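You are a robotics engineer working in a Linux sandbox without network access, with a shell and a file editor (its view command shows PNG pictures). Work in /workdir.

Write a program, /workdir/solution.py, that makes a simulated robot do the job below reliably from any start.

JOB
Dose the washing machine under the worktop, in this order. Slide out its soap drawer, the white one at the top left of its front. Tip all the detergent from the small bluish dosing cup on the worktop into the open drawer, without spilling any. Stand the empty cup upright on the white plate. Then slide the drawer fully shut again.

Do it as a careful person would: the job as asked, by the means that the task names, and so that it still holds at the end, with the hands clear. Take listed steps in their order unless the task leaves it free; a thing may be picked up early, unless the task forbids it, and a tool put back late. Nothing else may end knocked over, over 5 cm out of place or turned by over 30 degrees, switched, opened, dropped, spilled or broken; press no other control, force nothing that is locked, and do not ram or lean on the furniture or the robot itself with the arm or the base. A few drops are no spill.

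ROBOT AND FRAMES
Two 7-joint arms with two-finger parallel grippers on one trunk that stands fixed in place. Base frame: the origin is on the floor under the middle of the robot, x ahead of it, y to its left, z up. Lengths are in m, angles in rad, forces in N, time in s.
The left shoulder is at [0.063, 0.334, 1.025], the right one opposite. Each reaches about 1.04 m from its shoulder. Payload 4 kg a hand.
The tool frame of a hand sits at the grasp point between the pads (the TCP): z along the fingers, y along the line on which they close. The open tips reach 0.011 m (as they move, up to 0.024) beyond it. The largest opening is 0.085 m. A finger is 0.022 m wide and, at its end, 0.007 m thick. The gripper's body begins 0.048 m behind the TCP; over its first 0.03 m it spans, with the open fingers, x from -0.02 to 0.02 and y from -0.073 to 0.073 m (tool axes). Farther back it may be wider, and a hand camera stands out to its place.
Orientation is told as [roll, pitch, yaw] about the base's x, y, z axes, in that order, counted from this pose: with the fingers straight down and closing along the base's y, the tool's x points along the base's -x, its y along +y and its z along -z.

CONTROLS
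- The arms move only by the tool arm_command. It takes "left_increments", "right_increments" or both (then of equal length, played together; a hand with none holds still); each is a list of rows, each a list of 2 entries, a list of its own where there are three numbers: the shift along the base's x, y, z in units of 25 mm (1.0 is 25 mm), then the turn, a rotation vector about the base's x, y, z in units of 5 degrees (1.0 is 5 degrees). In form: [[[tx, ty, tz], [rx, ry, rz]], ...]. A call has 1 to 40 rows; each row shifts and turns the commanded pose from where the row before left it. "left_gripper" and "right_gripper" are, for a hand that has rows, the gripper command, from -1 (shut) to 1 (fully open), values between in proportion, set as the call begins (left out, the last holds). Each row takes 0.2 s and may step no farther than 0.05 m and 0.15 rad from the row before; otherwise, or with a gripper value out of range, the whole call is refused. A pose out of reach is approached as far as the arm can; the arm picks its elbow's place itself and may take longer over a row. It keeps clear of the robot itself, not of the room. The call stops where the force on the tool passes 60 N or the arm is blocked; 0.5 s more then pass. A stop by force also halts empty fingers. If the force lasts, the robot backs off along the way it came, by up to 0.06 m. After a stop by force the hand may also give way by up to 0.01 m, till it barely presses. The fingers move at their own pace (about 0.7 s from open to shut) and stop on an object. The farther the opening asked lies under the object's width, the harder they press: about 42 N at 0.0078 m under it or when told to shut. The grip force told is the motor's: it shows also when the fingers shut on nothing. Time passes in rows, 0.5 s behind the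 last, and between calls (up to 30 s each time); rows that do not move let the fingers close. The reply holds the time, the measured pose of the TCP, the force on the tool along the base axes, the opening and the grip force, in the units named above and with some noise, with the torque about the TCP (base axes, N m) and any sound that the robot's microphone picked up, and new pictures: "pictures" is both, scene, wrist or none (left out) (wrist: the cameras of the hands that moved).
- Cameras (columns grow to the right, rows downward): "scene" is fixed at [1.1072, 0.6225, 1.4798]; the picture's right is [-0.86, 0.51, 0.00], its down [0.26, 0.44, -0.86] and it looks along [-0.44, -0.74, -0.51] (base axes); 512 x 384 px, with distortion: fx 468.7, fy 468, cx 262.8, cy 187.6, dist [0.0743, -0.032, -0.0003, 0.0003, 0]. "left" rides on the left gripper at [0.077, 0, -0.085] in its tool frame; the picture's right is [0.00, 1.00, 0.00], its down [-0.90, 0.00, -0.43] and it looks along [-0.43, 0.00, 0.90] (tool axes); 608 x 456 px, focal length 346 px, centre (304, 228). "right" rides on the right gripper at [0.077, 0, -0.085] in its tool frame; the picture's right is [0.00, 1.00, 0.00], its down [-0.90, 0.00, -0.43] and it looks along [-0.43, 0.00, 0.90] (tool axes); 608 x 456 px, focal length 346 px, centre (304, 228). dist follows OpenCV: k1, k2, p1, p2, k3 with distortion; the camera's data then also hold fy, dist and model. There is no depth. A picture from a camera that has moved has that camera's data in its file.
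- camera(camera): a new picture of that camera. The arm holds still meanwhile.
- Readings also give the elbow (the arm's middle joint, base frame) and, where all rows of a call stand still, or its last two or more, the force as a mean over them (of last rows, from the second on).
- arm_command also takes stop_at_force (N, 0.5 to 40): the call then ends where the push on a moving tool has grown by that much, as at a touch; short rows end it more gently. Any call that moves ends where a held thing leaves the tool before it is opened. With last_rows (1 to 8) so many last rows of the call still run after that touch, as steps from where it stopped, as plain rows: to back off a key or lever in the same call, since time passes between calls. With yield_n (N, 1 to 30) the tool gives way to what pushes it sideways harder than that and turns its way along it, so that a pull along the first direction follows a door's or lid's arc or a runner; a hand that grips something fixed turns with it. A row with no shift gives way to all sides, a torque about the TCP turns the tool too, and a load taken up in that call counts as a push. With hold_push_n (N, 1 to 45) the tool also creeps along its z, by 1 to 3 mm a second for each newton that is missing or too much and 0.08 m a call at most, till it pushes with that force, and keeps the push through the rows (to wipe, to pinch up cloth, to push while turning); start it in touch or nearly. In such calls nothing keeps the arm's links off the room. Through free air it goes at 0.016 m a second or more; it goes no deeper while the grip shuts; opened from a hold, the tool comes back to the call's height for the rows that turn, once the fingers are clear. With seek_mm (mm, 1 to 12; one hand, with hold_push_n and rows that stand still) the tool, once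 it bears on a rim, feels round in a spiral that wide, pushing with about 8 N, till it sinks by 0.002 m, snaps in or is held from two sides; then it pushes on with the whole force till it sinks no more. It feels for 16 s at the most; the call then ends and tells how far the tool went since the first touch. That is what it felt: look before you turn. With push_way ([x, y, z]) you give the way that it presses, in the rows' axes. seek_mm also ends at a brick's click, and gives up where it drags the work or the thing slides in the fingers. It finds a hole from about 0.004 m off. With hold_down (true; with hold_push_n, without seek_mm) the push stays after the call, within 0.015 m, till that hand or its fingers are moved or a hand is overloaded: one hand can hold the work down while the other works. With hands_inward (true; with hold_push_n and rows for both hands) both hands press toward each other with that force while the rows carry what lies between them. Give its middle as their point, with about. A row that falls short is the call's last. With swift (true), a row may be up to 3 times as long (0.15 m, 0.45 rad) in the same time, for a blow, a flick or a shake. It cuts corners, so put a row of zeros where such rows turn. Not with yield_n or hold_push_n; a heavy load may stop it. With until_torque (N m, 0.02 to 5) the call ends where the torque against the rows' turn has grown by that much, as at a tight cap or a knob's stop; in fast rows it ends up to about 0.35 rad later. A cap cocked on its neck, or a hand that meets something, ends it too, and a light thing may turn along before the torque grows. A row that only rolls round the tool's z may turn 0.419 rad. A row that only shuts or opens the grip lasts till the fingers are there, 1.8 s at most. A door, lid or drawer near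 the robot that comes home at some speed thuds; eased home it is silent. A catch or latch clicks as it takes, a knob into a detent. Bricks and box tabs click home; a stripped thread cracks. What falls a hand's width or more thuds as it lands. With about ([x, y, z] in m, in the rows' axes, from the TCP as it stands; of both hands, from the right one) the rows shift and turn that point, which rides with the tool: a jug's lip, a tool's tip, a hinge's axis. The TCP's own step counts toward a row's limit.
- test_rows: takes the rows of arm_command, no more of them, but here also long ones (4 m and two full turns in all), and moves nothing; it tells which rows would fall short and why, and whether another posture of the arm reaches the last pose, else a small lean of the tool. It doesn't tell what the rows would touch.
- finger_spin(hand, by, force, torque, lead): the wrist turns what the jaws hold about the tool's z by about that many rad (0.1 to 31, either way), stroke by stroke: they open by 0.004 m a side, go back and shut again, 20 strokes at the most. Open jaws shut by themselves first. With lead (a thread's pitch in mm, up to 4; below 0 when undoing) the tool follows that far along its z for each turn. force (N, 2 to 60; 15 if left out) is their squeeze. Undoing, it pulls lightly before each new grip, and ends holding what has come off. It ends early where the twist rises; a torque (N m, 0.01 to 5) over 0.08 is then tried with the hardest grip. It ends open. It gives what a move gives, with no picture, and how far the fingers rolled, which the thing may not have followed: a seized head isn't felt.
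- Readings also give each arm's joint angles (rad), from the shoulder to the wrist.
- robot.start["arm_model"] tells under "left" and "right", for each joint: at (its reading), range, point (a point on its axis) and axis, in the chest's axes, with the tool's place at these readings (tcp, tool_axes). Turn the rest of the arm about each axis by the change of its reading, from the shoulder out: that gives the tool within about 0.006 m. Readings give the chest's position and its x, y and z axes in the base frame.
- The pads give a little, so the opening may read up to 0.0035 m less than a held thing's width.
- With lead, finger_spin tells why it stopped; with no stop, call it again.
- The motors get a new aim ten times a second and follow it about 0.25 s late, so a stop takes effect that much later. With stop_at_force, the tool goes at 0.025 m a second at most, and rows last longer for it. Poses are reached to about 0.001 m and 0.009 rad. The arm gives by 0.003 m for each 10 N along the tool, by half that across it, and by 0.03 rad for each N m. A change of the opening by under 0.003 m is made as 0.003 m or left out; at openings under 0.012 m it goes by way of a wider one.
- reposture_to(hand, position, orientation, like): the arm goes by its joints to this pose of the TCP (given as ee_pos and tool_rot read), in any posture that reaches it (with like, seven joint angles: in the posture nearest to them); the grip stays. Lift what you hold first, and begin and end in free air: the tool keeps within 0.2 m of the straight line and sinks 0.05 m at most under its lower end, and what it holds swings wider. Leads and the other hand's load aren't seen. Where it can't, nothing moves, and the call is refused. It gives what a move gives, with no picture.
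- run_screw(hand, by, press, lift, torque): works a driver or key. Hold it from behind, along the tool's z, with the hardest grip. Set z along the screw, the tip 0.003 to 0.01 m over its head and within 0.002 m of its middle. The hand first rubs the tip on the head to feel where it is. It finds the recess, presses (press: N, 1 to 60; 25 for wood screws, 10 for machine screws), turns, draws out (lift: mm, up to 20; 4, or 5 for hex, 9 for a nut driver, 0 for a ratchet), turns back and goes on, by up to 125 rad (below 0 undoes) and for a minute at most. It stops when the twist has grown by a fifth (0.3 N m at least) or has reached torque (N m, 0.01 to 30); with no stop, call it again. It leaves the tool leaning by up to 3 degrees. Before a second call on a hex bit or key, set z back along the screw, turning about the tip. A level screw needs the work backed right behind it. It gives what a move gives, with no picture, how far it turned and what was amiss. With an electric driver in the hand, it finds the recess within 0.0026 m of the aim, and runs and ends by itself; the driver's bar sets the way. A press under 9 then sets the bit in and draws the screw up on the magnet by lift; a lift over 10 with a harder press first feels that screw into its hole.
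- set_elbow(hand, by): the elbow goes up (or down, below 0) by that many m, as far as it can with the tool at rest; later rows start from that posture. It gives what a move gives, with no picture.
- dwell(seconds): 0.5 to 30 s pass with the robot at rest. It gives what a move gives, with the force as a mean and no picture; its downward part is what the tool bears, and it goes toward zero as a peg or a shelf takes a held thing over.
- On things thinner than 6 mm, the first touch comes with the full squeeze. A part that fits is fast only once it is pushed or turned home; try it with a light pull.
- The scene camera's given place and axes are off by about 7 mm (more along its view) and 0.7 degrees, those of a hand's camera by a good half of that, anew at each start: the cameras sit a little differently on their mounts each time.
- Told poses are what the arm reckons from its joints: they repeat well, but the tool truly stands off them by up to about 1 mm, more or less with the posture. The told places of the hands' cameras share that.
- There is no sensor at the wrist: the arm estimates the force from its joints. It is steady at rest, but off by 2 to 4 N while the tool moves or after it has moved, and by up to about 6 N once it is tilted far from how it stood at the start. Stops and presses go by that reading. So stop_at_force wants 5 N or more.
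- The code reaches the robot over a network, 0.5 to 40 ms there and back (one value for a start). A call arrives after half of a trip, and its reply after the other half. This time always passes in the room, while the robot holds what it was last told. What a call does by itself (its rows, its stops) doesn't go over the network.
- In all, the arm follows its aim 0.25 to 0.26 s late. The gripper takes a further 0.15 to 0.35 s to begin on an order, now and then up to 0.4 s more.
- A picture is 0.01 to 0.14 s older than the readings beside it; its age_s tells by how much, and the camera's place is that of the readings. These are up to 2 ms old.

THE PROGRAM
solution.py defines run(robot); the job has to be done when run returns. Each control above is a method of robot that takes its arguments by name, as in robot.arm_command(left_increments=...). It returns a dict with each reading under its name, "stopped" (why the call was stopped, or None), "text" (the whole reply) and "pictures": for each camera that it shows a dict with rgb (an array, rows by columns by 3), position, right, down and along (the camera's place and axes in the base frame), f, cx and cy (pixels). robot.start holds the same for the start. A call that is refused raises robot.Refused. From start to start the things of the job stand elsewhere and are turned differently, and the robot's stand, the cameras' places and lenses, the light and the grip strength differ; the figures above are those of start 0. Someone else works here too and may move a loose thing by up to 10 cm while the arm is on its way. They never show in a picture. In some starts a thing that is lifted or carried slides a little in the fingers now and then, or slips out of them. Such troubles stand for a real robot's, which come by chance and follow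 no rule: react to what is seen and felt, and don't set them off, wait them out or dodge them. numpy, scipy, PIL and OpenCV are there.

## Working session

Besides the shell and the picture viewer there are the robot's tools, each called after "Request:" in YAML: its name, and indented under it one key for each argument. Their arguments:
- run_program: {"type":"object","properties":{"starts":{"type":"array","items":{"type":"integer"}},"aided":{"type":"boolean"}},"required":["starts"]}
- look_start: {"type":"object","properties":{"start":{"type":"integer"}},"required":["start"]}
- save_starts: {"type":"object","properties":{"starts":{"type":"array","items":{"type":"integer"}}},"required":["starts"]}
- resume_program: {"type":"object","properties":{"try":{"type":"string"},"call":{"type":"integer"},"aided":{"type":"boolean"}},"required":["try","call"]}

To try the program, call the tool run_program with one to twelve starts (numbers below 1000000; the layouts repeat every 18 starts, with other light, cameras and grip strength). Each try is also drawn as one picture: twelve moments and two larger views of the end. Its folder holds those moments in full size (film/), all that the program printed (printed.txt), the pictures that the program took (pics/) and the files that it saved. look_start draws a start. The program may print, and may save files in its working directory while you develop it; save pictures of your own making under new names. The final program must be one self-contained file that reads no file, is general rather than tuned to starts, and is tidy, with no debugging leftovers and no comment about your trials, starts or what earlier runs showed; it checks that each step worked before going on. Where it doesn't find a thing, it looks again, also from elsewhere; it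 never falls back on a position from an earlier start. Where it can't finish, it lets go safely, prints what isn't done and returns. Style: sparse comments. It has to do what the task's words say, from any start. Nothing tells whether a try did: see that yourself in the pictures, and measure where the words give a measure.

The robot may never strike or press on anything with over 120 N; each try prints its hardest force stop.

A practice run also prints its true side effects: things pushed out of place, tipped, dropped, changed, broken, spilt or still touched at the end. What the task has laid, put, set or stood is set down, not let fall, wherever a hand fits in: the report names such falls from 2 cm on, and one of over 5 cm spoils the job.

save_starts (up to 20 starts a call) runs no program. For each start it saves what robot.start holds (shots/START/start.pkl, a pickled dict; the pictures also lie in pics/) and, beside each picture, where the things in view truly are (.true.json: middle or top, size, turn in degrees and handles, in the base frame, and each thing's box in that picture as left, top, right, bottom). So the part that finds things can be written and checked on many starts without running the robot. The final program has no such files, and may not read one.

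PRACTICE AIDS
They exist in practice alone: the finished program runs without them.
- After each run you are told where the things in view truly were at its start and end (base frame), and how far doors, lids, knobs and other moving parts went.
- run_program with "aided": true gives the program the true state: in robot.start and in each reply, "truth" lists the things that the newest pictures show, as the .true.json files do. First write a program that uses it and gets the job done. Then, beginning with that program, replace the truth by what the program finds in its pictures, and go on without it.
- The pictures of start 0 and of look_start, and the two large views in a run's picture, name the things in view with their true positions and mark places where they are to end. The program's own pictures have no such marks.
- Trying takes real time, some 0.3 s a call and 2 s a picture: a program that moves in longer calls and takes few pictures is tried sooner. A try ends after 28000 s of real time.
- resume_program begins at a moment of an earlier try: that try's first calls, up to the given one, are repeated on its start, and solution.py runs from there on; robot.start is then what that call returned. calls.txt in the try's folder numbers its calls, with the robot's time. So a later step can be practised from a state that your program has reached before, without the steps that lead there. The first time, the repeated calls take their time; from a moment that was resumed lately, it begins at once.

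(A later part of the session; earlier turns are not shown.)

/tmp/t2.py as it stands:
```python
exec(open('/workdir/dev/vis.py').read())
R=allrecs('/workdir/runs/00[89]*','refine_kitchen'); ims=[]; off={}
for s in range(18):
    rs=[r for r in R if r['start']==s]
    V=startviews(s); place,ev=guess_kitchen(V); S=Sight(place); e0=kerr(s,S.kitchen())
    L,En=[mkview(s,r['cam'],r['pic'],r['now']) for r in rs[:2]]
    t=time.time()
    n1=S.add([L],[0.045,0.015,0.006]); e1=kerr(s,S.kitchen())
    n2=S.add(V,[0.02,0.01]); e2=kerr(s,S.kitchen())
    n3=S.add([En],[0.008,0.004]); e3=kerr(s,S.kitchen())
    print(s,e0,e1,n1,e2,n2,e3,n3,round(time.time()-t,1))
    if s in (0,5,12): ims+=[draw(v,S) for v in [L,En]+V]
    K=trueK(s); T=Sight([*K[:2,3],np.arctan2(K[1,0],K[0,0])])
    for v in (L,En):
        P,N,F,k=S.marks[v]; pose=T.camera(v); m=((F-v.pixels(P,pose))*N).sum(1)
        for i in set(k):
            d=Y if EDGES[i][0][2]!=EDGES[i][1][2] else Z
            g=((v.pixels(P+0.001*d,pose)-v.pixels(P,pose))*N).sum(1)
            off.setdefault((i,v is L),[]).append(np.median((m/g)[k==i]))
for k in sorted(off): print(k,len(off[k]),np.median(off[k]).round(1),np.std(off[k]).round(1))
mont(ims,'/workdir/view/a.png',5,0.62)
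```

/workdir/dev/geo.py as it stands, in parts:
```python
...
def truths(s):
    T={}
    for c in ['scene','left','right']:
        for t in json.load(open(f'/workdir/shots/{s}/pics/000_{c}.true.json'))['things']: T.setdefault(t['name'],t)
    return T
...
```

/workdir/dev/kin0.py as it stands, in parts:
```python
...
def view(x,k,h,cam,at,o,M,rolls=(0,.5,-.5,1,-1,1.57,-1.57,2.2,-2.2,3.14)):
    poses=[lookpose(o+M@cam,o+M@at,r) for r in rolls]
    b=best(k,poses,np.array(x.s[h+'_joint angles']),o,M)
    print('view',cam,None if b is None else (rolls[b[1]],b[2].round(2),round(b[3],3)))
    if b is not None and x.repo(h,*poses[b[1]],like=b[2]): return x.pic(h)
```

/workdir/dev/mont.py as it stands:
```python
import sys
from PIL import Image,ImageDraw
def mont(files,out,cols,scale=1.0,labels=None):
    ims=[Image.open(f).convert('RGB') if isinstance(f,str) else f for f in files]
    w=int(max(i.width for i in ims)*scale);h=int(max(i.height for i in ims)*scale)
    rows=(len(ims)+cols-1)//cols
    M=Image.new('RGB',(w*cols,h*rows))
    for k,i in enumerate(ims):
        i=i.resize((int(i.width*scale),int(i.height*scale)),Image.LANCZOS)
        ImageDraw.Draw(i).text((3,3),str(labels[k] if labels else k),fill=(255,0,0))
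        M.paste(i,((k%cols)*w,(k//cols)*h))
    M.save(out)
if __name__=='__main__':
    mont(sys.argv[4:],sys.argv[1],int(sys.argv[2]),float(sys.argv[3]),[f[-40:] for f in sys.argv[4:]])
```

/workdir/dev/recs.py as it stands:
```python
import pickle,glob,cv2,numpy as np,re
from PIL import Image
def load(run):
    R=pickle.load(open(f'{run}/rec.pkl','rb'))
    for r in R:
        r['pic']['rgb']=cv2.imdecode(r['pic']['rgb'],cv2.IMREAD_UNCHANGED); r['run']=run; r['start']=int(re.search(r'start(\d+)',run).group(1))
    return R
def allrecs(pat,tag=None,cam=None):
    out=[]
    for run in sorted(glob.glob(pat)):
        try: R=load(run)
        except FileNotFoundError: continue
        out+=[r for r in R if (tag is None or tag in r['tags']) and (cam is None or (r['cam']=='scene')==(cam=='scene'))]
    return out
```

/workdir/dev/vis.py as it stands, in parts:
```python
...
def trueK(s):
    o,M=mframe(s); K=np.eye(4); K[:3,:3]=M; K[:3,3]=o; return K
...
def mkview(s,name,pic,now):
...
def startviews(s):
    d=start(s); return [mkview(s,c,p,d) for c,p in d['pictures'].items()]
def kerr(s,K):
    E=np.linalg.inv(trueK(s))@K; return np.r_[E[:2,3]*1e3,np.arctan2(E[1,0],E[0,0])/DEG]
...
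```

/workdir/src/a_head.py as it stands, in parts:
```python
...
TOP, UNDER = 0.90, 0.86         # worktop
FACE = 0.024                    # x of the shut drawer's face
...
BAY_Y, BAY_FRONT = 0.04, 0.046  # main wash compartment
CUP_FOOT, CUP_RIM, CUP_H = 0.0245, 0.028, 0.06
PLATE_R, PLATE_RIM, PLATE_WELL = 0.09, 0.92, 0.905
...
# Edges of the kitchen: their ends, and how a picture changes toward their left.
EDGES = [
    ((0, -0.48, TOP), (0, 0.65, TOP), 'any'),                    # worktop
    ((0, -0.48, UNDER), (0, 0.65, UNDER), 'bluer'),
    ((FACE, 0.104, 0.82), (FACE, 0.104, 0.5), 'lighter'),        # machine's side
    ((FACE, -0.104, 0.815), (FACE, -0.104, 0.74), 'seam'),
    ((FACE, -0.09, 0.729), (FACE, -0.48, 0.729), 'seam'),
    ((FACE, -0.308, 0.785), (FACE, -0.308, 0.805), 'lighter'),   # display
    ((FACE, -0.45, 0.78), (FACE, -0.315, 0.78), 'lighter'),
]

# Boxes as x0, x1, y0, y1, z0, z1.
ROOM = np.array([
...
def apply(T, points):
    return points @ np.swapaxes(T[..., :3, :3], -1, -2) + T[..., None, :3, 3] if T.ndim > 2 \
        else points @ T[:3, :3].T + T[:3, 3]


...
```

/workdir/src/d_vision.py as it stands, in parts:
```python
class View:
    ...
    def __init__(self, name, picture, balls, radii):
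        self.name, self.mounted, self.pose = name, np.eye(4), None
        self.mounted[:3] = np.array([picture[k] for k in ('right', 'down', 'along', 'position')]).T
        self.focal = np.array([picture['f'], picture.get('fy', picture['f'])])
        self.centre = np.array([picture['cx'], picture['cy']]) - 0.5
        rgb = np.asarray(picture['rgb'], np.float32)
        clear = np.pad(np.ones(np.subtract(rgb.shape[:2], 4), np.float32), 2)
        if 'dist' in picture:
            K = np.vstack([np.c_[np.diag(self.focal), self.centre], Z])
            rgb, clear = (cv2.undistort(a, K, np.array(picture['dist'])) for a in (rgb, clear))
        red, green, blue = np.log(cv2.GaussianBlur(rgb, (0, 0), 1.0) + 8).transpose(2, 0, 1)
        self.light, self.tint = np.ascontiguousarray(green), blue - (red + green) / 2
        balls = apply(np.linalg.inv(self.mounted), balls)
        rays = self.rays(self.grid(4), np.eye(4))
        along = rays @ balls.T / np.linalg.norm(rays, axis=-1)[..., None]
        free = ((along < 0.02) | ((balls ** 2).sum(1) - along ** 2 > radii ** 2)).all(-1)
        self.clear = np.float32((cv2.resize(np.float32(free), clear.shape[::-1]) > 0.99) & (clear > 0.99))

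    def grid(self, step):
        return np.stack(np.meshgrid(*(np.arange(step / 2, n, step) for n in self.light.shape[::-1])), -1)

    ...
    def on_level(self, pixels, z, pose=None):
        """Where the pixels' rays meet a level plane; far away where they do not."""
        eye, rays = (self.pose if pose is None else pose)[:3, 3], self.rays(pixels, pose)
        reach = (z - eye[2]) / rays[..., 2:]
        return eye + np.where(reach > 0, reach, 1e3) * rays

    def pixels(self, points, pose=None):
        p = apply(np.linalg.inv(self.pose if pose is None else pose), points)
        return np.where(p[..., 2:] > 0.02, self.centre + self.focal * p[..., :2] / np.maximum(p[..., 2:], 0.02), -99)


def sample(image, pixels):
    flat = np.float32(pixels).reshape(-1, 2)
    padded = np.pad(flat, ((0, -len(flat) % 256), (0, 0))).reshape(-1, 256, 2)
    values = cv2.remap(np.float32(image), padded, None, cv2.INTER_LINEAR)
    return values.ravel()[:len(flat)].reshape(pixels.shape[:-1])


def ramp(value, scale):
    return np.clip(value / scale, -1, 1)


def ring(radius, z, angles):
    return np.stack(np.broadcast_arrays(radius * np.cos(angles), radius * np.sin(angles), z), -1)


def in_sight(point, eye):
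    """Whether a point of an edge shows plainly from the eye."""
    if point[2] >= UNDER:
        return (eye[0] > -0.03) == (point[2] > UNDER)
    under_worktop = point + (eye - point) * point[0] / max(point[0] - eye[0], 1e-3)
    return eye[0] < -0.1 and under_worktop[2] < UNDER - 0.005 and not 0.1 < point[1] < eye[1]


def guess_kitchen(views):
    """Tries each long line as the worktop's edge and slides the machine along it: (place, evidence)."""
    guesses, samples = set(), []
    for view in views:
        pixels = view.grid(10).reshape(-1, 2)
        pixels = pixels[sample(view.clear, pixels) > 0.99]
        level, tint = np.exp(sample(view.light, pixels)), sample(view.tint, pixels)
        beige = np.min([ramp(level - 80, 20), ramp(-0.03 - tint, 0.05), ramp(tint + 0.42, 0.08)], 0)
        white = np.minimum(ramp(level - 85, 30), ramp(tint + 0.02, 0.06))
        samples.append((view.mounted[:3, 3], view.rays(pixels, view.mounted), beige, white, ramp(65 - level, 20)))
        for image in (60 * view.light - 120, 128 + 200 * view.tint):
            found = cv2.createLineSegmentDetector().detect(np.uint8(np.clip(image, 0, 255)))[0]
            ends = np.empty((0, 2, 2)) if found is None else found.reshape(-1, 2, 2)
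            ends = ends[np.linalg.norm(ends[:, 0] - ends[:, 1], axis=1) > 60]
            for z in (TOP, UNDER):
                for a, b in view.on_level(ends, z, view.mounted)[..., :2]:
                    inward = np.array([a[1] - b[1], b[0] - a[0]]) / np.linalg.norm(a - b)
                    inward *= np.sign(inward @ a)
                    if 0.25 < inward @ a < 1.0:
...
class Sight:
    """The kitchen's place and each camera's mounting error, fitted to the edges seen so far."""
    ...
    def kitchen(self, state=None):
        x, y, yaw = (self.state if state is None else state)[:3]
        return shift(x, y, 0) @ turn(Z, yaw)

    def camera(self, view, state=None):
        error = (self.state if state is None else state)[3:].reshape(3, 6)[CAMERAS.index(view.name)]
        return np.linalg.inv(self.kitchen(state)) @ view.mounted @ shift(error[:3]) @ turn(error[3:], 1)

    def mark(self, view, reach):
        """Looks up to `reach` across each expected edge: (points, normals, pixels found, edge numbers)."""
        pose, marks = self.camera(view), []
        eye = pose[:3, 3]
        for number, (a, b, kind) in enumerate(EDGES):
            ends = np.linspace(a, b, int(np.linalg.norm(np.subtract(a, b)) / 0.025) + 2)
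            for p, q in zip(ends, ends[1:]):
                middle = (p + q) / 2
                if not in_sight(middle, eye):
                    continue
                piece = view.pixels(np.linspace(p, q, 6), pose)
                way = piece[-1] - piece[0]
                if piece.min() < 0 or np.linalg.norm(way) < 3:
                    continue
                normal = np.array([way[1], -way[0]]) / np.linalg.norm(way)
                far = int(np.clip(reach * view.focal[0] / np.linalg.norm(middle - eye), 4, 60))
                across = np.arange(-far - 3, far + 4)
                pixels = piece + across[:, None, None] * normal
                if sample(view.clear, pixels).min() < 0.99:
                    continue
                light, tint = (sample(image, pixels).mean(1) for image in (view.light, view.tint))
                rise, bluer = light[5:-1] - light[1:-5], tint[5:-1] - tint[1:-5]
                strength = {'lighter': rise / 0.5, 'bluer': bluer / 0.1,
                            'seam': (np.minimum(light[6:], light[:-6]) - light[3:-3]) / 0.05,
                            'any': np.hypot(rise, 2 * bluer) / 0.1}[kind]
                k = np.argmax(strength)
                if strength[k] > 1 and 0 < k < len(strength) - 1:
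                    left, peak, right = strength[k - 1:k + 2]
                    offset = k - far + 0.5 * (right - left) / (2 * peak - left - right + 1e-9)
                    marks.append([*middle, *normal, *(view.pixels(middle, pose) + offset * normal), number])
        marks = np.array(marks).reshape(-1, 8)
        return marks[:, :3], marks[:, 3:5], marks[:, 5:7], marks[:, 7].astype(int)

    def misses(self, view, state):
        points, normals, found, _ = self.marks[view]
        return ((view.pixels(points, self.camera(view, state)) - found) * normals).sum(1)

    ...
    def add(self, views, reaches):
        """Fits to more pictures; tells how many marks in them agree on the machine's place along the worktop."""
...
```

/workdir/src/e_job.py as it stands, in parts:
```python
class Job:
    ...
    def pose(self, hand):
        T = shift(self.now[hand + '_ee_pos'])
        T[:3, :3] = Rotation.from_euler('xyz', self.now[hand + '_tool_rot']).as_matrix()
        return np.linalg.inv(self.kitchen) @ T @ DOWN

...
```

View /workdir/view/a.png

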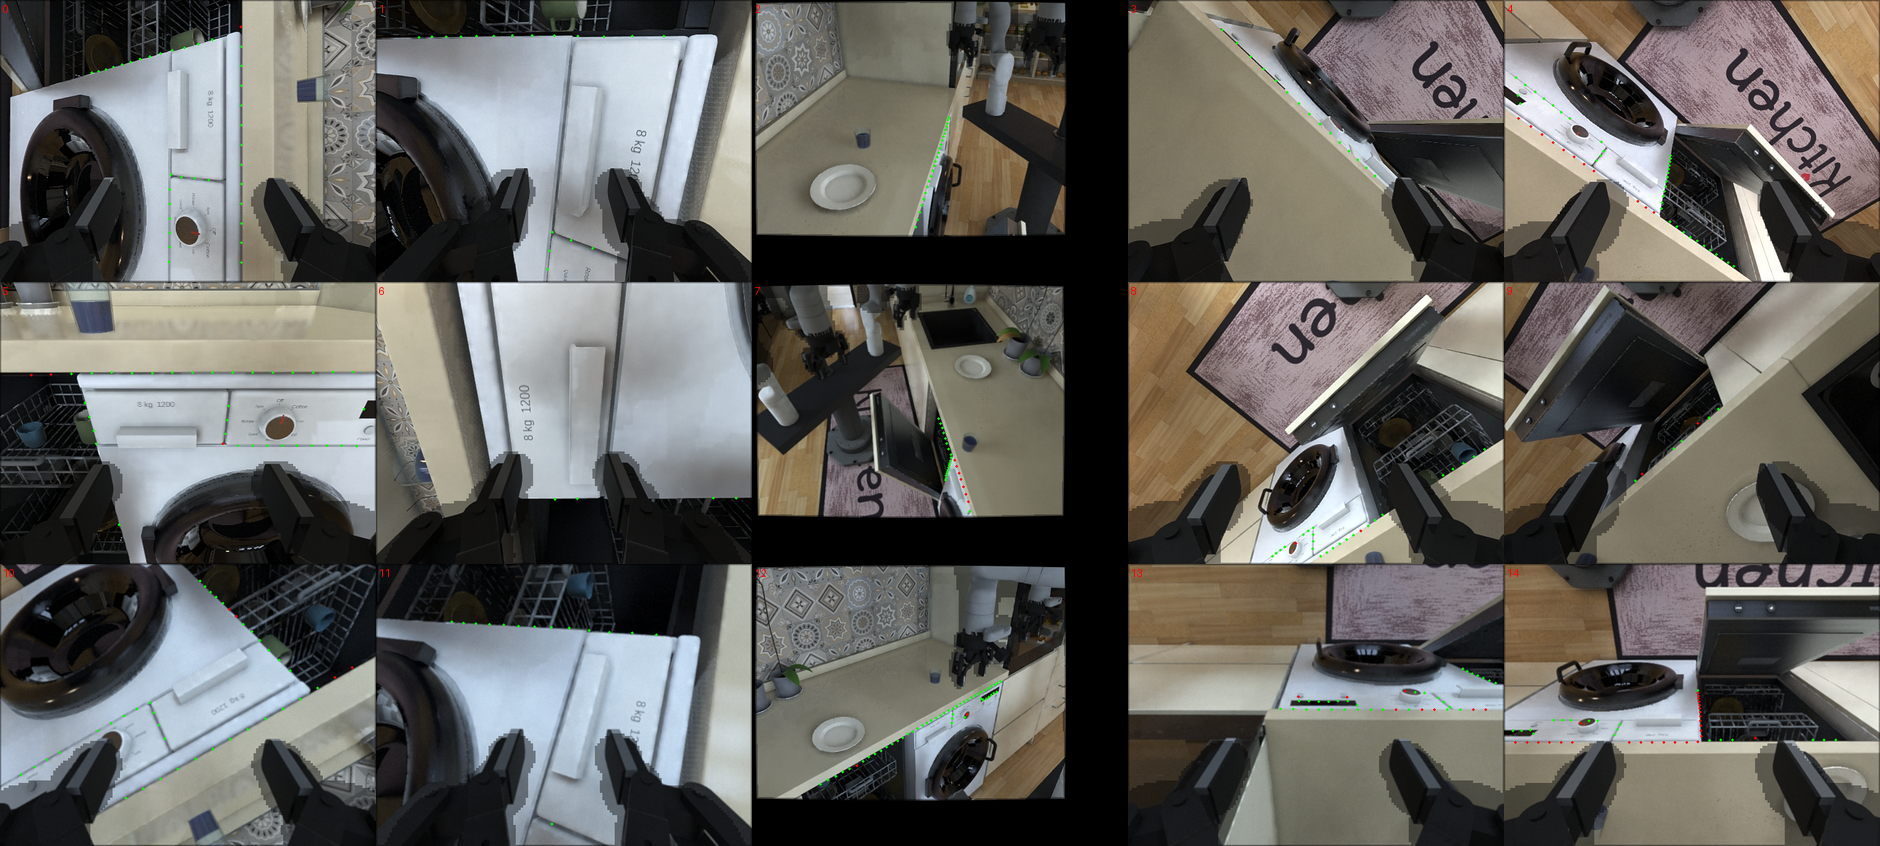

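```bash
cd /workdir && python3 - <<'E'
p='/workdir/src/d_vision.py'; s=open(p).read()
s=s.replace('''        red, green, blue = np.log(cv2.GaussianBlur(rgb, (0, 0), 1.0) + 8).transpose(2, 0, 1)
        self.light, self.tint = np.ascontiguousarray(green), blue - (red + green) / 2
''','''        red, green, blue = cv2.split(cv2.GaussianBlur(rgb, (0, 0), 1.0) + 8)
        self.light, self.tint = green, np.log(blue / np.sqrt(red * green))
''')
s=s.replace("np.exp(sample(view.light, pixels))","sample(view.light, pixels)").replace("(60 * view.light - 120, 128 + 200 * view.tint)","(view.light, 128 + 200 * view.tint)")
a=s.index("                light, tint = (sample"); b=s.index("                k = np.argmax(strength)")
s=s[:a]+'''                light, blue = (sample(image, pixels).mean(1) for image in (view.light, view.light * view.tint))
                rise, bluer = light[5:-1] - light[1:-5], blue[5:-1] - blue[1:-5]
                strength = {'lighter': rise / 35, 'bluer': bluer / 10, 'any': np.hypot(rise, 2 * bluer) / 15,
                            'seam': (np.minimum(light[6:], light[:-6]) - light[3:-3]) / 7}[kind]
'''+s[b:]
s=s.replace("        eye = pose[:3, 3]\n        for number","        eye, images = pose[:3, 3], (view.light, view.light * view.tint)\n        for number").replace("for image in (view.light, view.light * view.tint))","for image in images)")
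open(p,'w').write(s)
E
python3 /tmp/t2.py
```

```text
0 [ 8.   0.5 -0.3] [ 4.1 -4.5  0. ] 16 [ 6.7 -3.8 -0. ] 17 [ 6.9 -2.2 -0.1] 15 0.3
1 [ 3.7 -5.7  0.3] [-4.3 -1.3 -0.4] 16 [2.9 2.5 0.2] 15 [ 4.6 -2.3  0.5] 14 0.3
2 [6. 3. 0.] [-6.2 -4.1  0.4] 16 [ 2.9 -0.3 -0.1] 29 [ 2.6 -1.1 -0.1] 13 0.4
3 [ 4.8 18.7  0.6] [-7.1 -3.1  0.3] 11 [ 2.5 -3.8  0.1] 20 [ 2.1 -3.6  0. ] 7 0.5
4 [4.2 5.1 0.3] [-0.5  0.1  0.4] 16 [1.8 0.1 0.1] 33 [ 2.1 -2.4 -0.2] 4 0.5
5 [ 7.2 20.   0.8] [-3.7 -5.   0. ] 8 [ 1.6 -5.3 -0.2] 15 [ 1.7 -5.7 -0.3] 5 0.3
6 [11.9  9.4  1.8] [ 1.8 -5.   0.1] 10 [ 3.5 -3.2  0. ] 25 [ 3.2 -3.1  0. ] 5 0.3
7 [ 8.3  9.6 -0.3] [-1.8 -2.6 -0.2] 16 [ 4.1 -0.9  0.2] 16 [4.4 0.4 0.2] 14 0.3
8 [ 8.8 10.3 -1.4] [-4.5 -1.3 -0.8] 14 [ 0.9 -2.8 -0.4] 24 [ 1.1  0.1 -0.3] 12 0.5
9 [ 5.  25.1  0.3] [ 0.3 -4.3  0.4] 14 [7.4 4.8 0.4] 0 [5.3 6.3 0.3] 6 0.3
10 [12.   4.4 -0.8] [-0.3  1.8  0.5] 17 [ 1.9  1.2 -0.1] 32 [ 1.4  0.9 -0.2] 9 0.5
11 [ 8.1 10.1 -0.3] [ 4.6 -2.2  0. ] 14 [ 2.4 -1.4 -0.3] 36 [ 2.2  0.5 -0.1] 12 0.7
12 [16. 13.  0.] [-2.3 -0.9 -0.1] 16 [2.9 2.3 0. ] 32 [ 3.9  2.5 -0.1] 14 0.6
13 [ 2.5 10.4 -0.3] [1.1 1.5 0.3] 11 [ 1.2 -1.2 -0.1] 19 [ 1.1 -1.5 -0.2] 4 0.8
14 [-1.2 10.5  0.9] [-1.   1.8  1.1] 17 [-2.6  1.9  0.3] 25 [ 1.4 -0.   0. ] 8 0.5
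15 [14.5 11.5 -1.1] [-4.3  1.8 -0.4] 16 [ 4.4  1.8 -0.3] 29 [ 5.1  2.1 -0.4] 14 0.4
16 [6.5 3.9 1.2] [0.1 1.6 0.1] 16 [-2.2  0.9  0.4] 18 [0.4 3.7 0.4] 11 0.6
17 [ 9.2 35.1  0.3] [-3.4 -1.1  0.4] 12 [ 2.  -0.3 -0.4] 3 [ 2.1  0.1 -0.3] 4 0.7
(np.int64(1), True) 18 3.2 1.9
(np.int64(2), False) 18 1.2 3.9
(np.int64(2), True) 18 4.8 4.2
(np.int64(3), False) 8 -0.7 3.4
(np.int64(3), True) 18 -2.9 2.7
(np.int64(4), False) 7 -0.0 1.9
(np.int64(4), True) 18 -0.8 2.8
(np.int64(5), True) 5 4.4 5.2
(np.int64(6), True) 5 1.7 2.4
```

```bash
cd /workdir && cat > /tmp/t3.py <<'E'
exec(open('/workdir/dev/vis.py').read())
from scipy.sparse import lil_matrix
R=allrecs('/workdir/runs/00[89]*','refine_kitchen'); SS=[]
for s in range(18):
    rs=[r for r in R if r['start']==s]; V=startviews(s); K=trueK(s); S=Sight([*K[:2,3],np.arctan2(K[1,0],K[0,0])]); S.spread[:3]=1e-4
    S.add([mkview(s,r['cam'],r['pic'],r['now']) for r in rs[:2]]+V,[0.015,0.008]); SS.append(S)
D=np.array([[X,Y if e[0][2]!=e[1][2] else Z] for e in EDGES]); n=len(EDGES)
# linearised joint solve
H=np.eye(2*n)/0.01**2; g=np.zeros(2*n)
for S in SS:
    A=[];B=[];r=[]
    for v,(P,N,F,k) in S.marks.items():
        if not len(P): continue
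        m=S.misses(v,S.state); w=np.sqrt(3/(np.bincount(k)[k]+2)/(1+(m/2.5)**2))
        Jm=np.array([(S.misses(v,S.state+1e-5*np.eye(21)[i])-m)/1e-5 for i in range(3,21)]).T
        Je=np.zeros((len(P),n,2)); pose=S.camera(v)
        for j in range(2): Je[np.arange(len(P)),k,j]=((v.pixels(P+1e-4*D[k,j],pose)-v.pixels(P,pose))*N).sum(1)/1e-4
        A.append(Jm*w[:,None]);B.append(Je.reshape(len(P),-1)*w[:,None]);r.append((m-Jm@S.state[3:])*w)
    A,B,r=np.vstack(A),np.vstack(B),np.concatenate(r)
    Ci=np.linalg.inv(np.eye(len(r))+A@np.diag(S.spread[3:]**2)@A.T)
    H+=B.T@Ci@B; g-=B.T@Ci@r
print((np.linalg.solve(H,g)*1e3).reshape(n,2).T); print((np.sqrt(np.diag(np.linalg.inv(H)))*1e3).reshape(n,2).T)
E
python3 /tmp/t3.py
```

```text
[[ 2.9  6.7  3.9  2.   1.9 -0.9  0.5]
 [-2.6 -0.   4.3 -3.6 -2.1 -2.4  0.6]]
[[1.9 0.5 0.5 0.5 0.6 0.7 0.7]
 [9.3 0.4 0.5 0.3 0.5 0.5 0.8]]
```

```bash
cd /workdir && python3 - <<'E'
p='/workdir/src/a_head.py'; s=open(p).read()
a=s.index("EDGES = ["); b=s.index("# Boxes as")
s=s[:a]+"""EDGES = [
    ((0.006, -0.48, TOP), (0.006, 0.65, TOP), 'any'),              # worktop
    ((0.006, -0.48, UNDER), (0.006, 0.65, UNDER), 'bluer'),
    ((0.028, 0.108, 0.82), (0.028, 0.108, 0.5), 'lighter'),        # machine's side
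    ((0.026, -0.1075, 0.815), (0.026, -0.1075, 0.74), 'seam'),
    ((0.026, -0.09, 0.727), (0.026, -0.48, 0.727), 'seam'),
    ((FACE, -0.31, 0.785), (FACE, -0.31, 0.805), 'lighter'),       # display
    ((FACE, -0.45, 0.781), (FACE, -0.315, 0.781), 'lighter'),
]

"""+s[b:]
open(p,'w').write(s)
p='/workdir/src/d_vision.py'; s=open(p).read()
s=s.replace("not 0.1 < point[1] < eye[1]","not 0.1 < point[1] < eye[1] - 0.01")
s+='''

def on_worktop(points, margin=0.0):
    return (np.abs(points[..., 0] - 0.27) < 0.27 - margin) & (np.abs(points[..., 1] - 0.09) < 0.58 - margin)


def search_outline(view, image, spots, outline, scale):
    """The spot at which the picture is bluer just inside an outline than outside: (spot, share that is)."""
    if not len(spots):
        return None, 0
    away = spots[:, :2] - view.pose[:2, 3]
    away = (away[:, :1] + 1j * away[:, 1:]) / np.linalg.norm(away, axis=1)[:, None]
    values, seen = [], True
    for side in outline:
        flat = away * (side[:, 0] + 1j * side[:, 1])
        pixels = view.pixels(spots[:, None] + np.stack(np.broadcast_arrays(flat.real, flat.imag, side[:, 2]), -1))
        values.append(sample(image, pixels))
        seen = seen & (sample(view.clear, pixels) > 0.99)
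    agree, count = (ramp(values[0] - values[1], scale) * seen).sum(1), seen.sum(1)
    score = agree / (count + 0.2 * seen.shape[1])
    k = np.argmax(score)
    plateau = (score > score[k] - 0.04) & (np.linalg.norm(spots - spots[k], axis=1) < 0.015)
    return spots[plateau].mean(0), score[k]


def spots_round(middle, span, step, z):
    offsets = np.arange(-span, span + step, step)
    spots = np.stack(np.meshgrid(middle[0] + offsets, middle[1] + offsets, [z]), -1).reshape(-1, 3)
    return spots[on_worktop(spots, 0.01)]


def find_plate(view):
    angles = np.linspace(0, 2 * np.pi, 48, False)
    outline = [ring(PLATE_R + d, PLATE_RIM - PLATE_WELL, angles) for d in (-0.008, 0.008)]
    image = cv2.GaussianBlur(view.tint + 0.25 * np.log(view.light), (0, 0), 0.8)
    spots = spots_round((0.27, 0.09), 0.6, 0.006, PLATE_WELL)
    spot, score = search_outline(view, image, spots[on_worktop(spots, 0.05)], outline, 0.08)
    return spot, score


def find_empty_cup(view, near, span):
    far = np.linspace(-np.pi / 2, np.pi / 2, 13)
    outline = [np.vstack([ring(CUP_RIM + d, CUP_H + d / 2, far), ring(CUP_FOOT + d, -d / 2, far[::2] + np.pi)]
                         + [ring(CUP_FOOT + d + h * (CUP_RIM - CUP_FOOT), h * CUP_H, np.array([1, -1]) * np.pi / 2)
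                            for h in np.linspace(0.1, 0.9, 7)]) for d in (-0.003, 0.003)]
    image = cv2.GaussianBlur(view.tint, (0, 0), 1.5)
    return search_outline(view, image, spots_round(near, span, 0.002, near[2]), outline, 0.03)


def blue_patches(view, least):
    count, labels, stats, _ = cv2.connectedComponentsWithStats(np.uint8((view.tint > least) & (view.light > 14)))
    for k in range(1, count):
        if stats[k, 4] >= 12:
            yield np.argwhere(labels == k)[:, ::-1].astype(float)


def liquid_outline(foot, level):
    angles = np.linspace(0, 2 * np.pi, 48, False)
    radius = CUP_FOOT - CUP_WALL + (CUP_RIM - CUP_FOOT) * level / CUP_H
    return foot + np.vstack([ring(radius, level, angles), ring(CUP_FOOT - CUP_WALL, 0.002, angles)])


def extents(view, patch):
    """Directions in which a patch ends in plain sight, and how far it reaches in each."""
    ways = ring(1, 0, np.linspace(0, 2 * np.pi, 24, False))[:, :2]
    ends = patch[np.argmax(patch @ ways.T, 0)]
    plain = sample(view.clear, ends + 2 * ways) > 0.99
    return ways[plain], (ends * ways).sum(1)[plain] + 0.5


def find_full_cup(view):
    """The foot of the cup and the height of the detergent in it, or None."""
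    found = []
    for patch in blue_patches(view, 0.14):
        foot = view.on_level(patch.mean(0), TOP + 0.02) - 0.02 * Z
        if not on_worktop(foot):
            continue
        area = cv2.contourArea(cv2.convexHull(np.float32(view.pixels(liquid_outline(foot, 0.035)))))
        ways, reach = extents(view, patch)
        depth = np.percentile(sample(view.tint, patch), 85)
        if not 0.3 < len(patch) / area < 2.2 or len(ways) < 14 or depth < 0.28:
            continue

        def misses(x):
            miss = (view.pixels(liquid_outline([x[0], x[1], TOP], x[2])) @ ways.T).max(0) - reach
            return np.r_[miss, (x[2] - 0.035) / 0.01]
        fit = least_squares(misses, [*foot[:2], 0.035], loss='soft_l1', x_scale=0.01)
        error = np.abs(fit.fun).mean() / np.sqrt(area)
        found.append((error, depth, np.array([*fit.x[:2], TOP]), fit.x[2], len(patch) / area))
    return sorted(found, key=lambda f: f[0] - 0.1 * f[1])
'''
open(p,'w').write(s)
p='/workdir/src/a_head.py'; s=open(p).read()
s=s.replace("CUP_FOOT, CUP_RIM, CUP_H = 0.0245, 0.028, 0.06","CUP_FOOT, CUP_RIM, CUP_H, CUP_WALL = 0.0245, 0.028, 0.06, 0.002")
open(p,'w').write(s)
E
cat >> dev/vis.py <<'E'
def calibrated(s,recs):
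    rs=[r for r in recs if 'refine_kitchen' in r['tags']]
    V=startviews(s); place,ev=guess_kitchen(V); S=Sight(place)
    L,En=[mkview(s,r['cam'],r['pic'],r['now']) for r in rs[:2]]
    S.add([L],[0.045,0.015,0.006]); S.add(V,[0.02,0.01]); S.add([En],[0.008,0.004])
    S.touches.append(apply(trueK(s),np.array([FACE,0,0.75]))); S.fit(2)
    return S,V
def tr(r,name):
    return next((np.array(t['centre']) for t in r['truth'] or [] if t['name'].split()[-1]==name),None)
def stage(r): return next((t for t in r['tags'] if t in ('pick_cup','pour','place_cup','shut_drawer','open_drawer','survey')),'')
E
cat > /tmp/t4.py <<'E'
exec(open('/workdir/dev/vis.py').read())
import glob
for run in sorted(glob.glob('/workdir/runs/00[89]*')):
    R=load(run); s=R[0]['start']; S,V=calibrated(s,R); inv=np.linalg.inv(S.kitchen()); T=truths(s)
    cup=apply(inv,np.array(T['detergent dosing cup']['centre'])); plate=apply(inv,np.array(T['white side plate']['centre']))
    out=[s,kerr(s,S.kitchen())]
    vs=[V[0]]+[mkview(s,r['cam'],r['pic'],r['now']) for r in R if stage(r)=='pick_cup' and r['cam']!='scene']
    for v in vs:
        v.pose=S.camera(v); f=find_full_cup(v)
        out+=['|',v.name[0],len(f)]+([(f[0][2]-cup)[:2]*1e3,'%.3f %.2f %.0f %.2f'%(f[0][0],f[0][1],f[0][3]*1e3,f[0][4])] if f else [])
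    print(*out)
E
python3 /tmp/t4.py
```

```text
10 [-0.   1.8 -0.2] | s 1 [ 3.9 -2. ] 0.047 0.37 22 0.56 | l 1 [28.4  8.4] 0.042 0.41 2 0.40 | l 1 [21.9  7. ] 0.047 0.41 5 0.49
11 [0.1 0.5 0.2] | s 1 [1.4 0.2] 0.022 0.34 34 0.90 | l 1 [ 1.8 -0.6] 0.017 0.47 33 0.74 | l 1 [19.   3.2] 0.038 0.49 16 0.63
2 [0.5 0.5 0.1] | s 0 | l 1 [ 3.2 -1.8] 0.021 0.48 28 0.65 | l 1 [ 12. -17.] 0.037 0.51 10 0.56
3 [ 0.2 -0.7  0.3] | s 0 | r 1 [ 23.9 -23.5] 0.047 0.35 2 0.39 | r 1 [ 21.2 -20.5] 0.051 0.35 5 0.49
4 [ 0.3 -0.8  0.1] | s 1 [  1.6 -16.9] 0.042 0.30 27 0.62 | r 1 [23.7  8.6] 0.034 0.44 10 0.53 | r 1 [22.1  8. ] 0.048 0.44 11 0.60
9 [ 0.7 -2.   0.1] | s 0 | l 1 [31.2 -4.2] 0.047 0.36 2 0.42 | l 1 [24.8 -4.5] 0.055 0.35 7 0.53
0 [ 0.5 -0.6  0.1] | s 0 | l 1 [33.2 -1.2] 0.046 0.61 2 0.42 | l 1 [28.2 -1.1] 0.052 0.38 7 0.52
1 [ 0.7 -1.1  0.1] | s 0 | l 1 [37.   1.5] 0.047 0.40 2 0.39 | l 1 [32.7  1.2] 0.053 0.40 5 0.47
12 [0.  1.8 0.1] | s 1 [2.1 0.9] 0.043 0.29 26 0.69 | l 1 [ 19.2 -30.9] 0.045 0.43 2 0.43 | l 1 [ 16.  -25.3] 0.051 0.44 8 0.54
13 [-0.1  0.  -0.1] | s 0 | r 1 [ 3.  -1.3] 0.025 0.45 26 0.64 | r 1 [18.1 -5. ] 0.028 0.46 9 0.51
14 [-0.3  0.4  0. ] | s 1 [-1.7  4.6] 0.050 0.33 20 0.51 | l 1 [29.6  0.7] 0.045 0.40 2 0.39 | l 1 [24.1 -0.3] 0.050 0.39 5 0.48
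15 [0.4 1.4 0. ] | s 0 | l 1 [19.2 -3.1] 0.030 0.78 11 0.57 | l 1 [17.4 -1.8] 0.043 0.77 12 0.64
16 [0.  0.4 0.3] | s 1 [4.5 7.9] 0.042 0.42 26 0.63 | l 1 [ 28.6 -17.4] 0.047 0.43 2 0.42 | l 1 [ 21.5 -13.2] 0.052 0.43 8 0.54
17 [ 0.1  1.1 -0.2] | s 0 | r 1 [28.1 -5.4] 0.037 0.42 2 0.36 | r 1 [23.4 -4. ] 0.040 0.41 2 0.44
5 [ 0.4 -3.9 -0. ] | s 1 [15.2 14.6] 0.029 0.42 2 0.45 | r 1 [33.1 -3.3] 0.048 0.40 4 0.46 | r 1 [25.7 -3.2] 0.053 0.40 10 0.58
6 [ 0.5 -3.  -0. ] | s 0 | r 1 [ 22.7 -13.2] 0.027 0.42 7 0.46 | r 1 [ 25.5 -14.7] 0.045 0.42 3 0.46
7 [0.1 0.  0.1] | s 1 [-1.4 -1.8] 0.036 0.29 28 0.69 | l 1 [31.4 -8. ] 0.045 0.45 6 0.49 | l 1 [24.7 -7.1] 0.052 0.45 11 0.59
8 [-0.   0.9 -0.1] | s 0 | l 1 [3.7 2.6] 0.028 0.45 21 0.56 | l 1 [7.6 2.1] 0.023 0.45 15 0.58
```

```bash
cd /workdir && cat > /tmp/t5.py <<'E'
exec(open('/workdir/dev/vis.py').read())
import glob
ims=[]
for run in ['008_start3','008_start9','009_start0','009_start13','009_start17','009_start15']:
    R=load('/workdir/runs/'+run); s=R[0]['start']; S,V=calibrated(s,R); inv=np.linalg.inv(S.kitchen()); T=truths(s)
    cup=apply(inv,np.array(T['detergent dosing cup']['centre']))
    vs=[V[0]]+[mkview(s,r['cam'],r['pic'],r['now']) for r in R if stage(r)=='pick_cup' and r['cam']!='scene']+[mkview(s,r['cam'],r['pic'],r['now']) for r in R if stage(r)=='pour'][:2]
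    for i,v in enumerate([vs[0],vs[1],vs[3],vs[4]]):
        v.pose=S.camera(v); c=v.pixels(cup).astype(int) if i<2 else (304,310); h=[20,75,130,130][i]
        crop=lambda a: cv2.resize(a[c[1]-h:c[1]+h,c[0]-h:c[0]+h],(230,230),interpolation=cv2.INTER_NEAREST)
        ims+=[Image.fromarray(crop(v.rgb)),Image.fromarray(cv2.applyColorMap(np.uint8(np.clip((crop(v.tint)+0.4)*255,0,255)),cv2.COLORMAP_JET)[...,::-1])]
mont(ims,'/workdir/view/a.png',8,1)
E
python3 /tmp/t5.py
```

```text
(no output)
```

View /workdir/view/a.png

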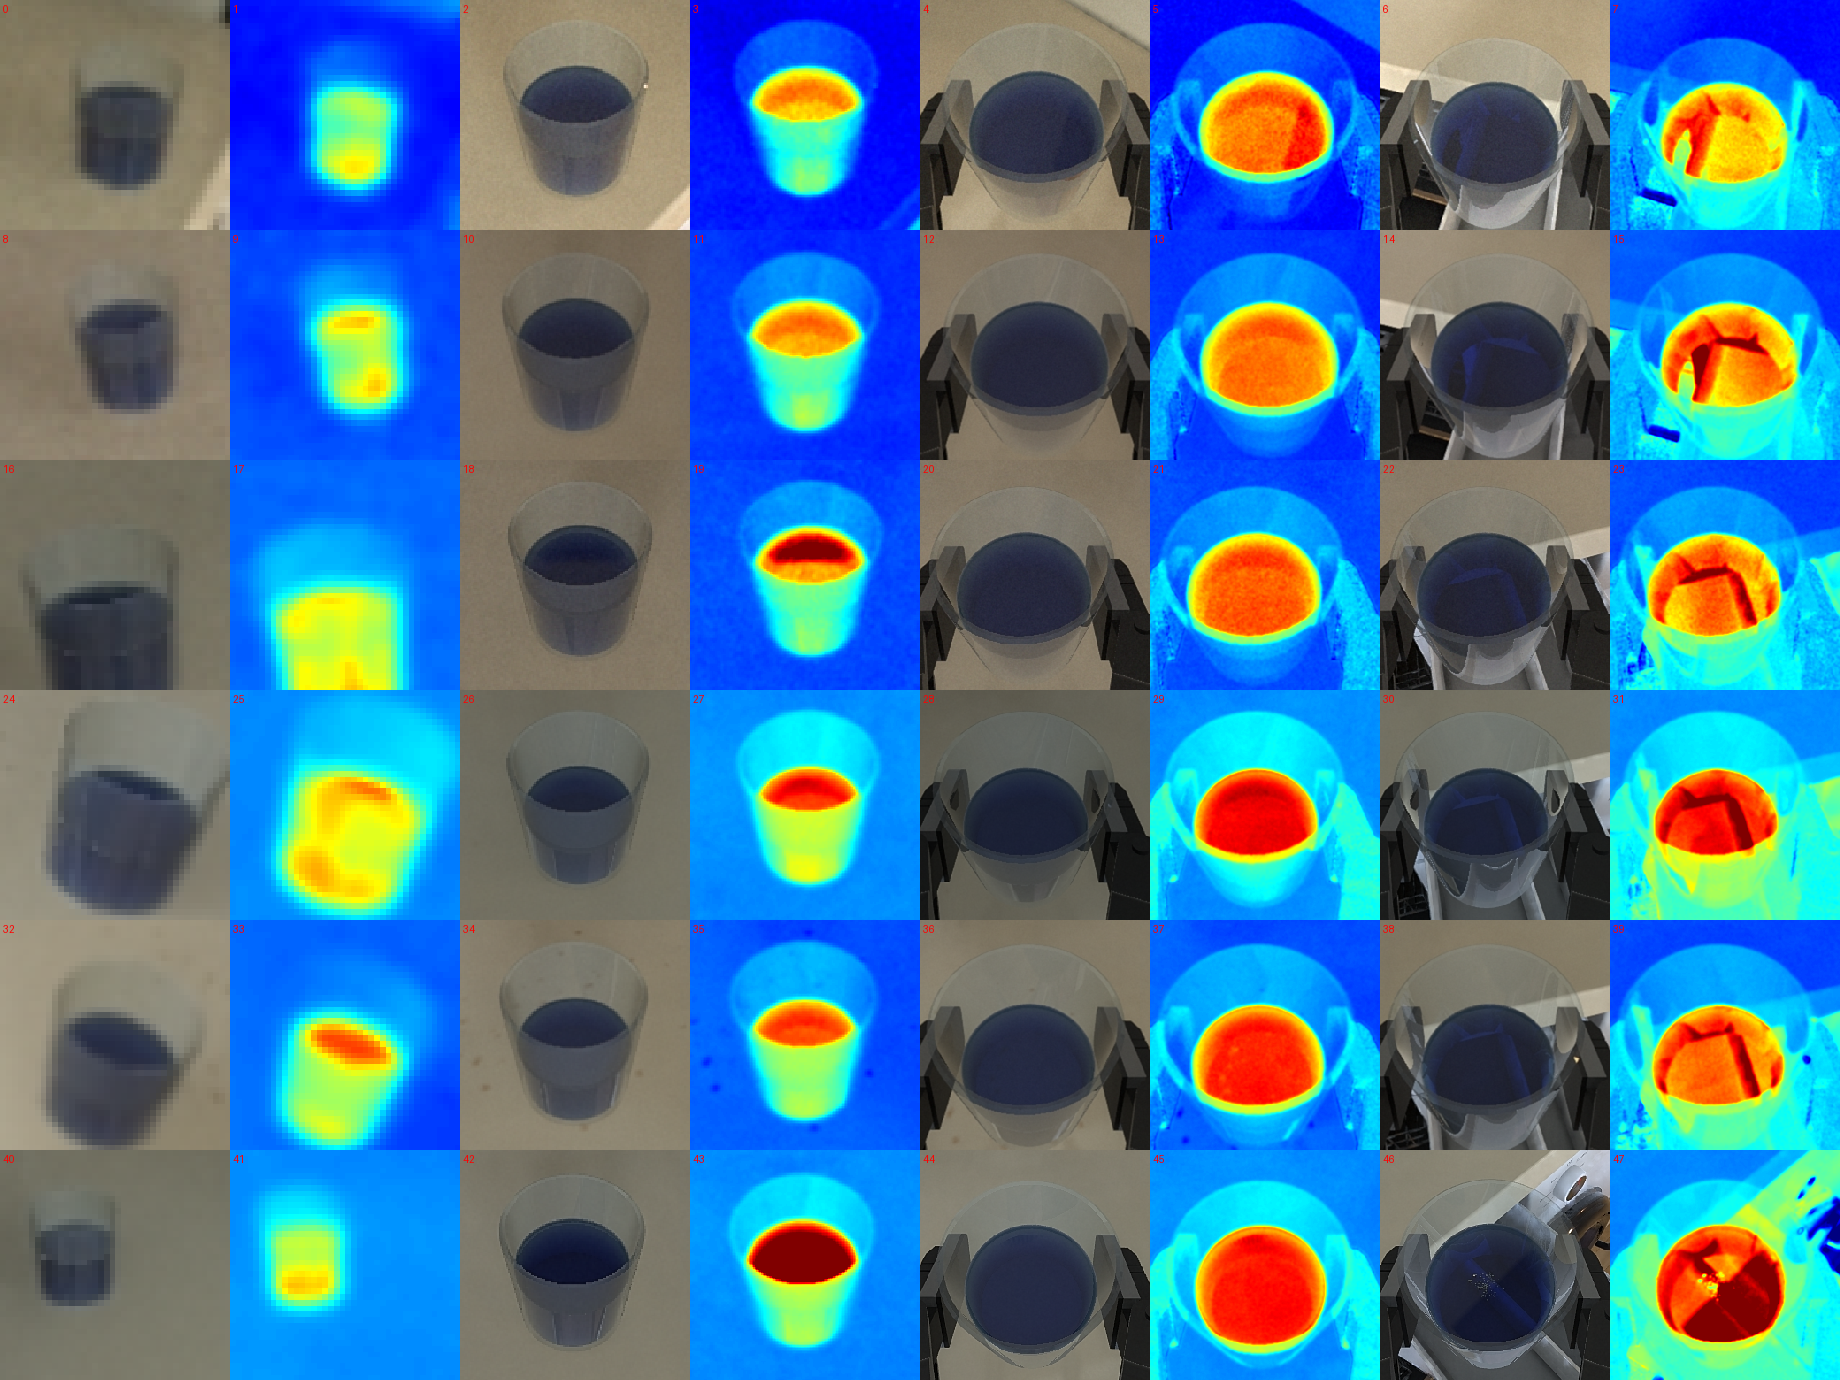

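```bash
cd /workdir && python3 - <<'E'
p='/workdir/src/d_vision.py'; s=open(p).read()
a=s.index("def blue_patches(")
s=s[:a]+'''def patches(mask):
    count, labels, stats, _ = cv2.connectedComponentsWithStats(np.uint8(mask))
    return [np.argwhere(labels == k)[:, ::-1].astype(float) for k in range(1, count) if stats[k, 4] >= 15]


def liquid_outline(foot, level):
    angles = np.linspace(0, 2 * np.pi, 48, False)
    radius = CUP_FOOT - CUP_WALL + (CUP_RIM - CUP_FOOT) * level / CUP_H
    return foot + np.vstack([ring(radius, level, angles), ring(CUP_FOOT - CUP_WALL, 0.002, angles)])


def extents(patch, clear):
    """Directions in which a patch ends in plain sight, and how far it reaches in each."""
    ways = ring(1, 0, np.linspace(0, 2 * np.pi, 24, False))[:, :2]
    ends = patch[np.argmax(patch @ ways.T, 0)]
    plain = sample(clear, ends + 2 * ways) > 0.99
    return ways[plain], (ends * ways).sum(1)[plain] + 0.5


def find_full_cup(view):
    """The cup's foot, from the dark blue patch that has the detergent's shape; None if there is none."""
    bare = on_worktop(view.on_level(view.grid(1) - 0.5, TOP), 0.008) & (view.clear > 0)
    if bare.sum() < 2000:
        return []
    bluer, light = view.tint - np.median(view.tint[bare]), np.median(view.light[bare])
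    found = []
    for patch in patches(bare & (bluer > 0.17) & (view.light < 0.85 * light)):
        foot = view.on_level(patch.mean(0), TOP + 0.02) - 0.02 * Z
        area = cv2.contourArea(cv2.convexHull(np.float32(view.pixels(liquid_outline(foot, 0.035)))))
        ways, reach = extents(patch, bare)
        depth = np.percentile(sample(bluer, patch), 85)
        if not 0.3 * area < len(patch) < 2 * area or len(ways) < 10 or depth < 0.27:
            continue

        def misses(x):
            miss = (view.pixels(liquid_outline([x[0], x[1], TOP], x[2])) @ ways.T).max(0) - reach
            return np.r_[miss, (x[2] - 0.035) / 0.005]
        fit = least_squares(misses, [*foot[:2], 0.035], loss='soft_l1', x_scale=0.01)
        error = np.abs(fit.fun).mean() / np.sqrt(area)
        found.append((error, depth, np.array([*fit.x[:2], TOP]), fit.x[2], len(patch) / area))
    return sorted(found, key=lambda f: f[0] - 0.1 * f[1])
'''
open(p,'w').write(s)
E
cat > /tmp/t4.py <<'E'
exec(open('/workdir/dev/vis.py').read())
import glob
for run in sorted(glob.glob('/workdir/runs/00[89]*')):
    R=load(run); s=R[0]['start']; S,V=calibrated(s,R); inv=np.linalg.inv(S.kitchen()); T=truths(s)
    cup=apply(inv,np.array(T['detergent dosing cup']['centre'])); plate=apply(inv,np.array(T['white side plate']['centre']))
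    out=[s]
    vs=[V[0]]+[mkview(s,r['cam'],r['pic'],r['now']) for r in R if stage(r)=='pick_cup' and r['cam']!='scene']
    for v in vs:
        v.pose=S.camera(v); f=find_full_cup(v)
        out+=['|',v.name[0],len(f)]+([(f[0][2]-cup)[:2]*1e3,'%.3f %.2f %.0f %.2f'%(f[0][0],f[0][1],f[0][3]*1e3,f[0][4])] if f else [])
        if v.name!='scene' and f:
            p,sc=find_empty_cup(v,f[0][2],0.02); out+=[(p-cup)[:2]*1e3,round(sc,2)]
    print(*out)
E
python3 /tmp/t4.py
```

```text
10 | s 1 [1.7 2.8] 0.024 0.46 32 0.79 | l 1 [-0.   0.5] 0.013 0.56 31 0.82 [-1.   0.1] 0.83 | l 1 [0.2 0.5] 0.013 0.56 30 0.77 [-1.8 -0.5] 0.83
11 | s 1 [0.6 1.6] 0.014 0.40 37 0.94 | l 1 [ 0.4 -0.9] 0.011 0.57 35 0.89 [-0.3 -1.1] 0.83 | l 1 [ 0.9 -1.3] 0.012 0.57 35 0.86 [-0.1 -1.7] 0.83
2 | s 1 [ 2.2 -6.7] 0.031 0.36 29 0.76 | l 1 [ 2.1 -0. ] 0.013 0.59 32 0.83 [1.9 0.7] 0.83 | l 1 [ 2.3 -0.3] 0.013 0.62 30 0.80 [1.1 1.3] 0.83
3 | s 1 [ 0.4 -4.5] 0.031 0.40 32 0.83 | r 1 [ 1.4 -1.1] 0.012 0.57 35 0.89 [ 0.7 -1.7] 0.83 | r 1 [ 1.8 -1.2] 0.012 0.58 35 0.87 [ 1.6 -1.4] 0.83
4 | s 1 [ -0.1 -12.1] 0.021 0.43 36 0.92 | r 1 [1.6 2.5] 0.011 0.56 35 0.89 [0.9 2.3] 0.83 | r 1 [2.8 2.7] 0.012 0.55 34 0.85 [1.5 2.5] 0.83
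9 | s 1 [-0.3 -7.8] 0.026 0.39 33 0.82 | l 1 [-1.7  1.1] 0.011 0.55 36 0.94 [-0.8  0.4] 0.83 | l 1 [-1.9 -0.1] 0.010 0.55 36 0.91 [-1.4 -0.2] 0.82
0 | s 1 [-7.5 30.9] 0.020 0.39 33 0.85 | l 1 [ 1.6 -1.7] 0.013 0.66 34 0.88 [ 1.2 -1.7] 0.83 | l 1 [ 2.7 -1.5] 0.014 0.56 34 0.85 [ 1.7 -1.5] 0.83
1 | s 1 [3.4 4.7] 0.022 0.43 33 0.87 | l 1 [4.  0.8] 0.013 0.56 34 0.88 [4.3 1. ] 0.83 | l 1 [4.4 1. ] 0.013 0.58 34 0.86 [3.  1.4] 0.83
12 | s 1 [-1.3  3.9] 0.030 0.38 33 0.84 | l 1 [ 3.3 -2.8] 0.011 0.58 35 0.89 [ 3. -3.] 0.83 | l 1 [ 3.4 -2.8] 0.011 0.59 35 0.88 [ 3.4 -3.2] 0.83
13 | s 1 [ 2.4 -0.5] 0.013 0.41 31 0.84 | r 1 [ 1.3 -1. ] 0.013 0.56 29 0.81 [ 1.6 -0.9] 0.83 | r 1 [ 0.9 -0.6] 0.012 0.56 28 0.77 [ 0.2 -0.4] 0.83
14 | s 1 [-3.9 10. ] 0.024 0.44 31 0.80 | l 1 [-2.2  1.3] 0.012 0.56 33 0.88 [-1.9  1.1] 0.83 | l 1 [-2.2  0.5] 0.011 0.56 33 0.84 [-2.9  0.7] 0.82
15 | s 1 [40.4 -3.6] 0.029 0.35 33 0.84 | l 1 [0.6 1.5] 0.011 0.90 33 0.84 [-0.4  1.9] 0.83 | l 1 [3.4 1.4] 0.023 0.90 30 0.76 [-0.2  2.2] 0.83
16 | s 1 [ 4.1 13.3] 0.019 0.51 35 0.88 | l 1 [ 0.5 -0.2] 0.010 0.57 35 0.92 [ 0.6 -0.7] 0.83 | l 1 [ 1.  -0.1] 0.009 0.59 34 0.88 [ 0.6 -0.1] 0.83
17 | s 1 [-2.1 -4.8] 0.028 0.49 25 0.73 | r 1 [0.2 1.2] 0.012 0.58 28 0.79 [0.2 1.2] 0.83 | r 1 [0.9 1.2] 0.011 0.58 27 0.76 [-0.4  1.4] 0.83
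5 | s 1 [ 0.7 -4.6] 0.017 0.58 35 0.88 | r 1 [-0.1 -2.8] 0.009 0.55 37 0.95 [-0.4 -2.7] 0.83 | r 1 [ 0.8 -2.7] 0.011 0.56 36 0.91 [ 0.1 -2.5] 0.83
6 | s 1 [-6.  18.2] 0.025 0.37 26 0.73 | r 1 [ 3.1 -2.6] 0.012 0.54 30 0.84 [ 3.5 -3.3] 0.83 | r 1 [ 3.5 -3. ] 0.011 0.55 29 0.81 [ 3.6 -3.3] 0.83
7 | s 1 [-3.4  2.4] 0.020 0.41 35 0.92 | l 1 [ 1.6 -0.2] 0.010 0.58 37 0.95 [ 1.9 -0. ] 0.83 | l 1 [ 1.8 -0.4] 0.011 0.58 36 0.91 [ 1.  -0.2] 0.83
8 | s 1 [-0.2  1.6] 0.022 0.40 31 0.81 | l 1 [-2.   2.7] 0.013 0.58 28 0.77 [-3.7  2.4] 0.83 | l 1 [-0.5  2.2] 0.016 0.58 26 0.69 [-3.3  2.6] 0.82
```

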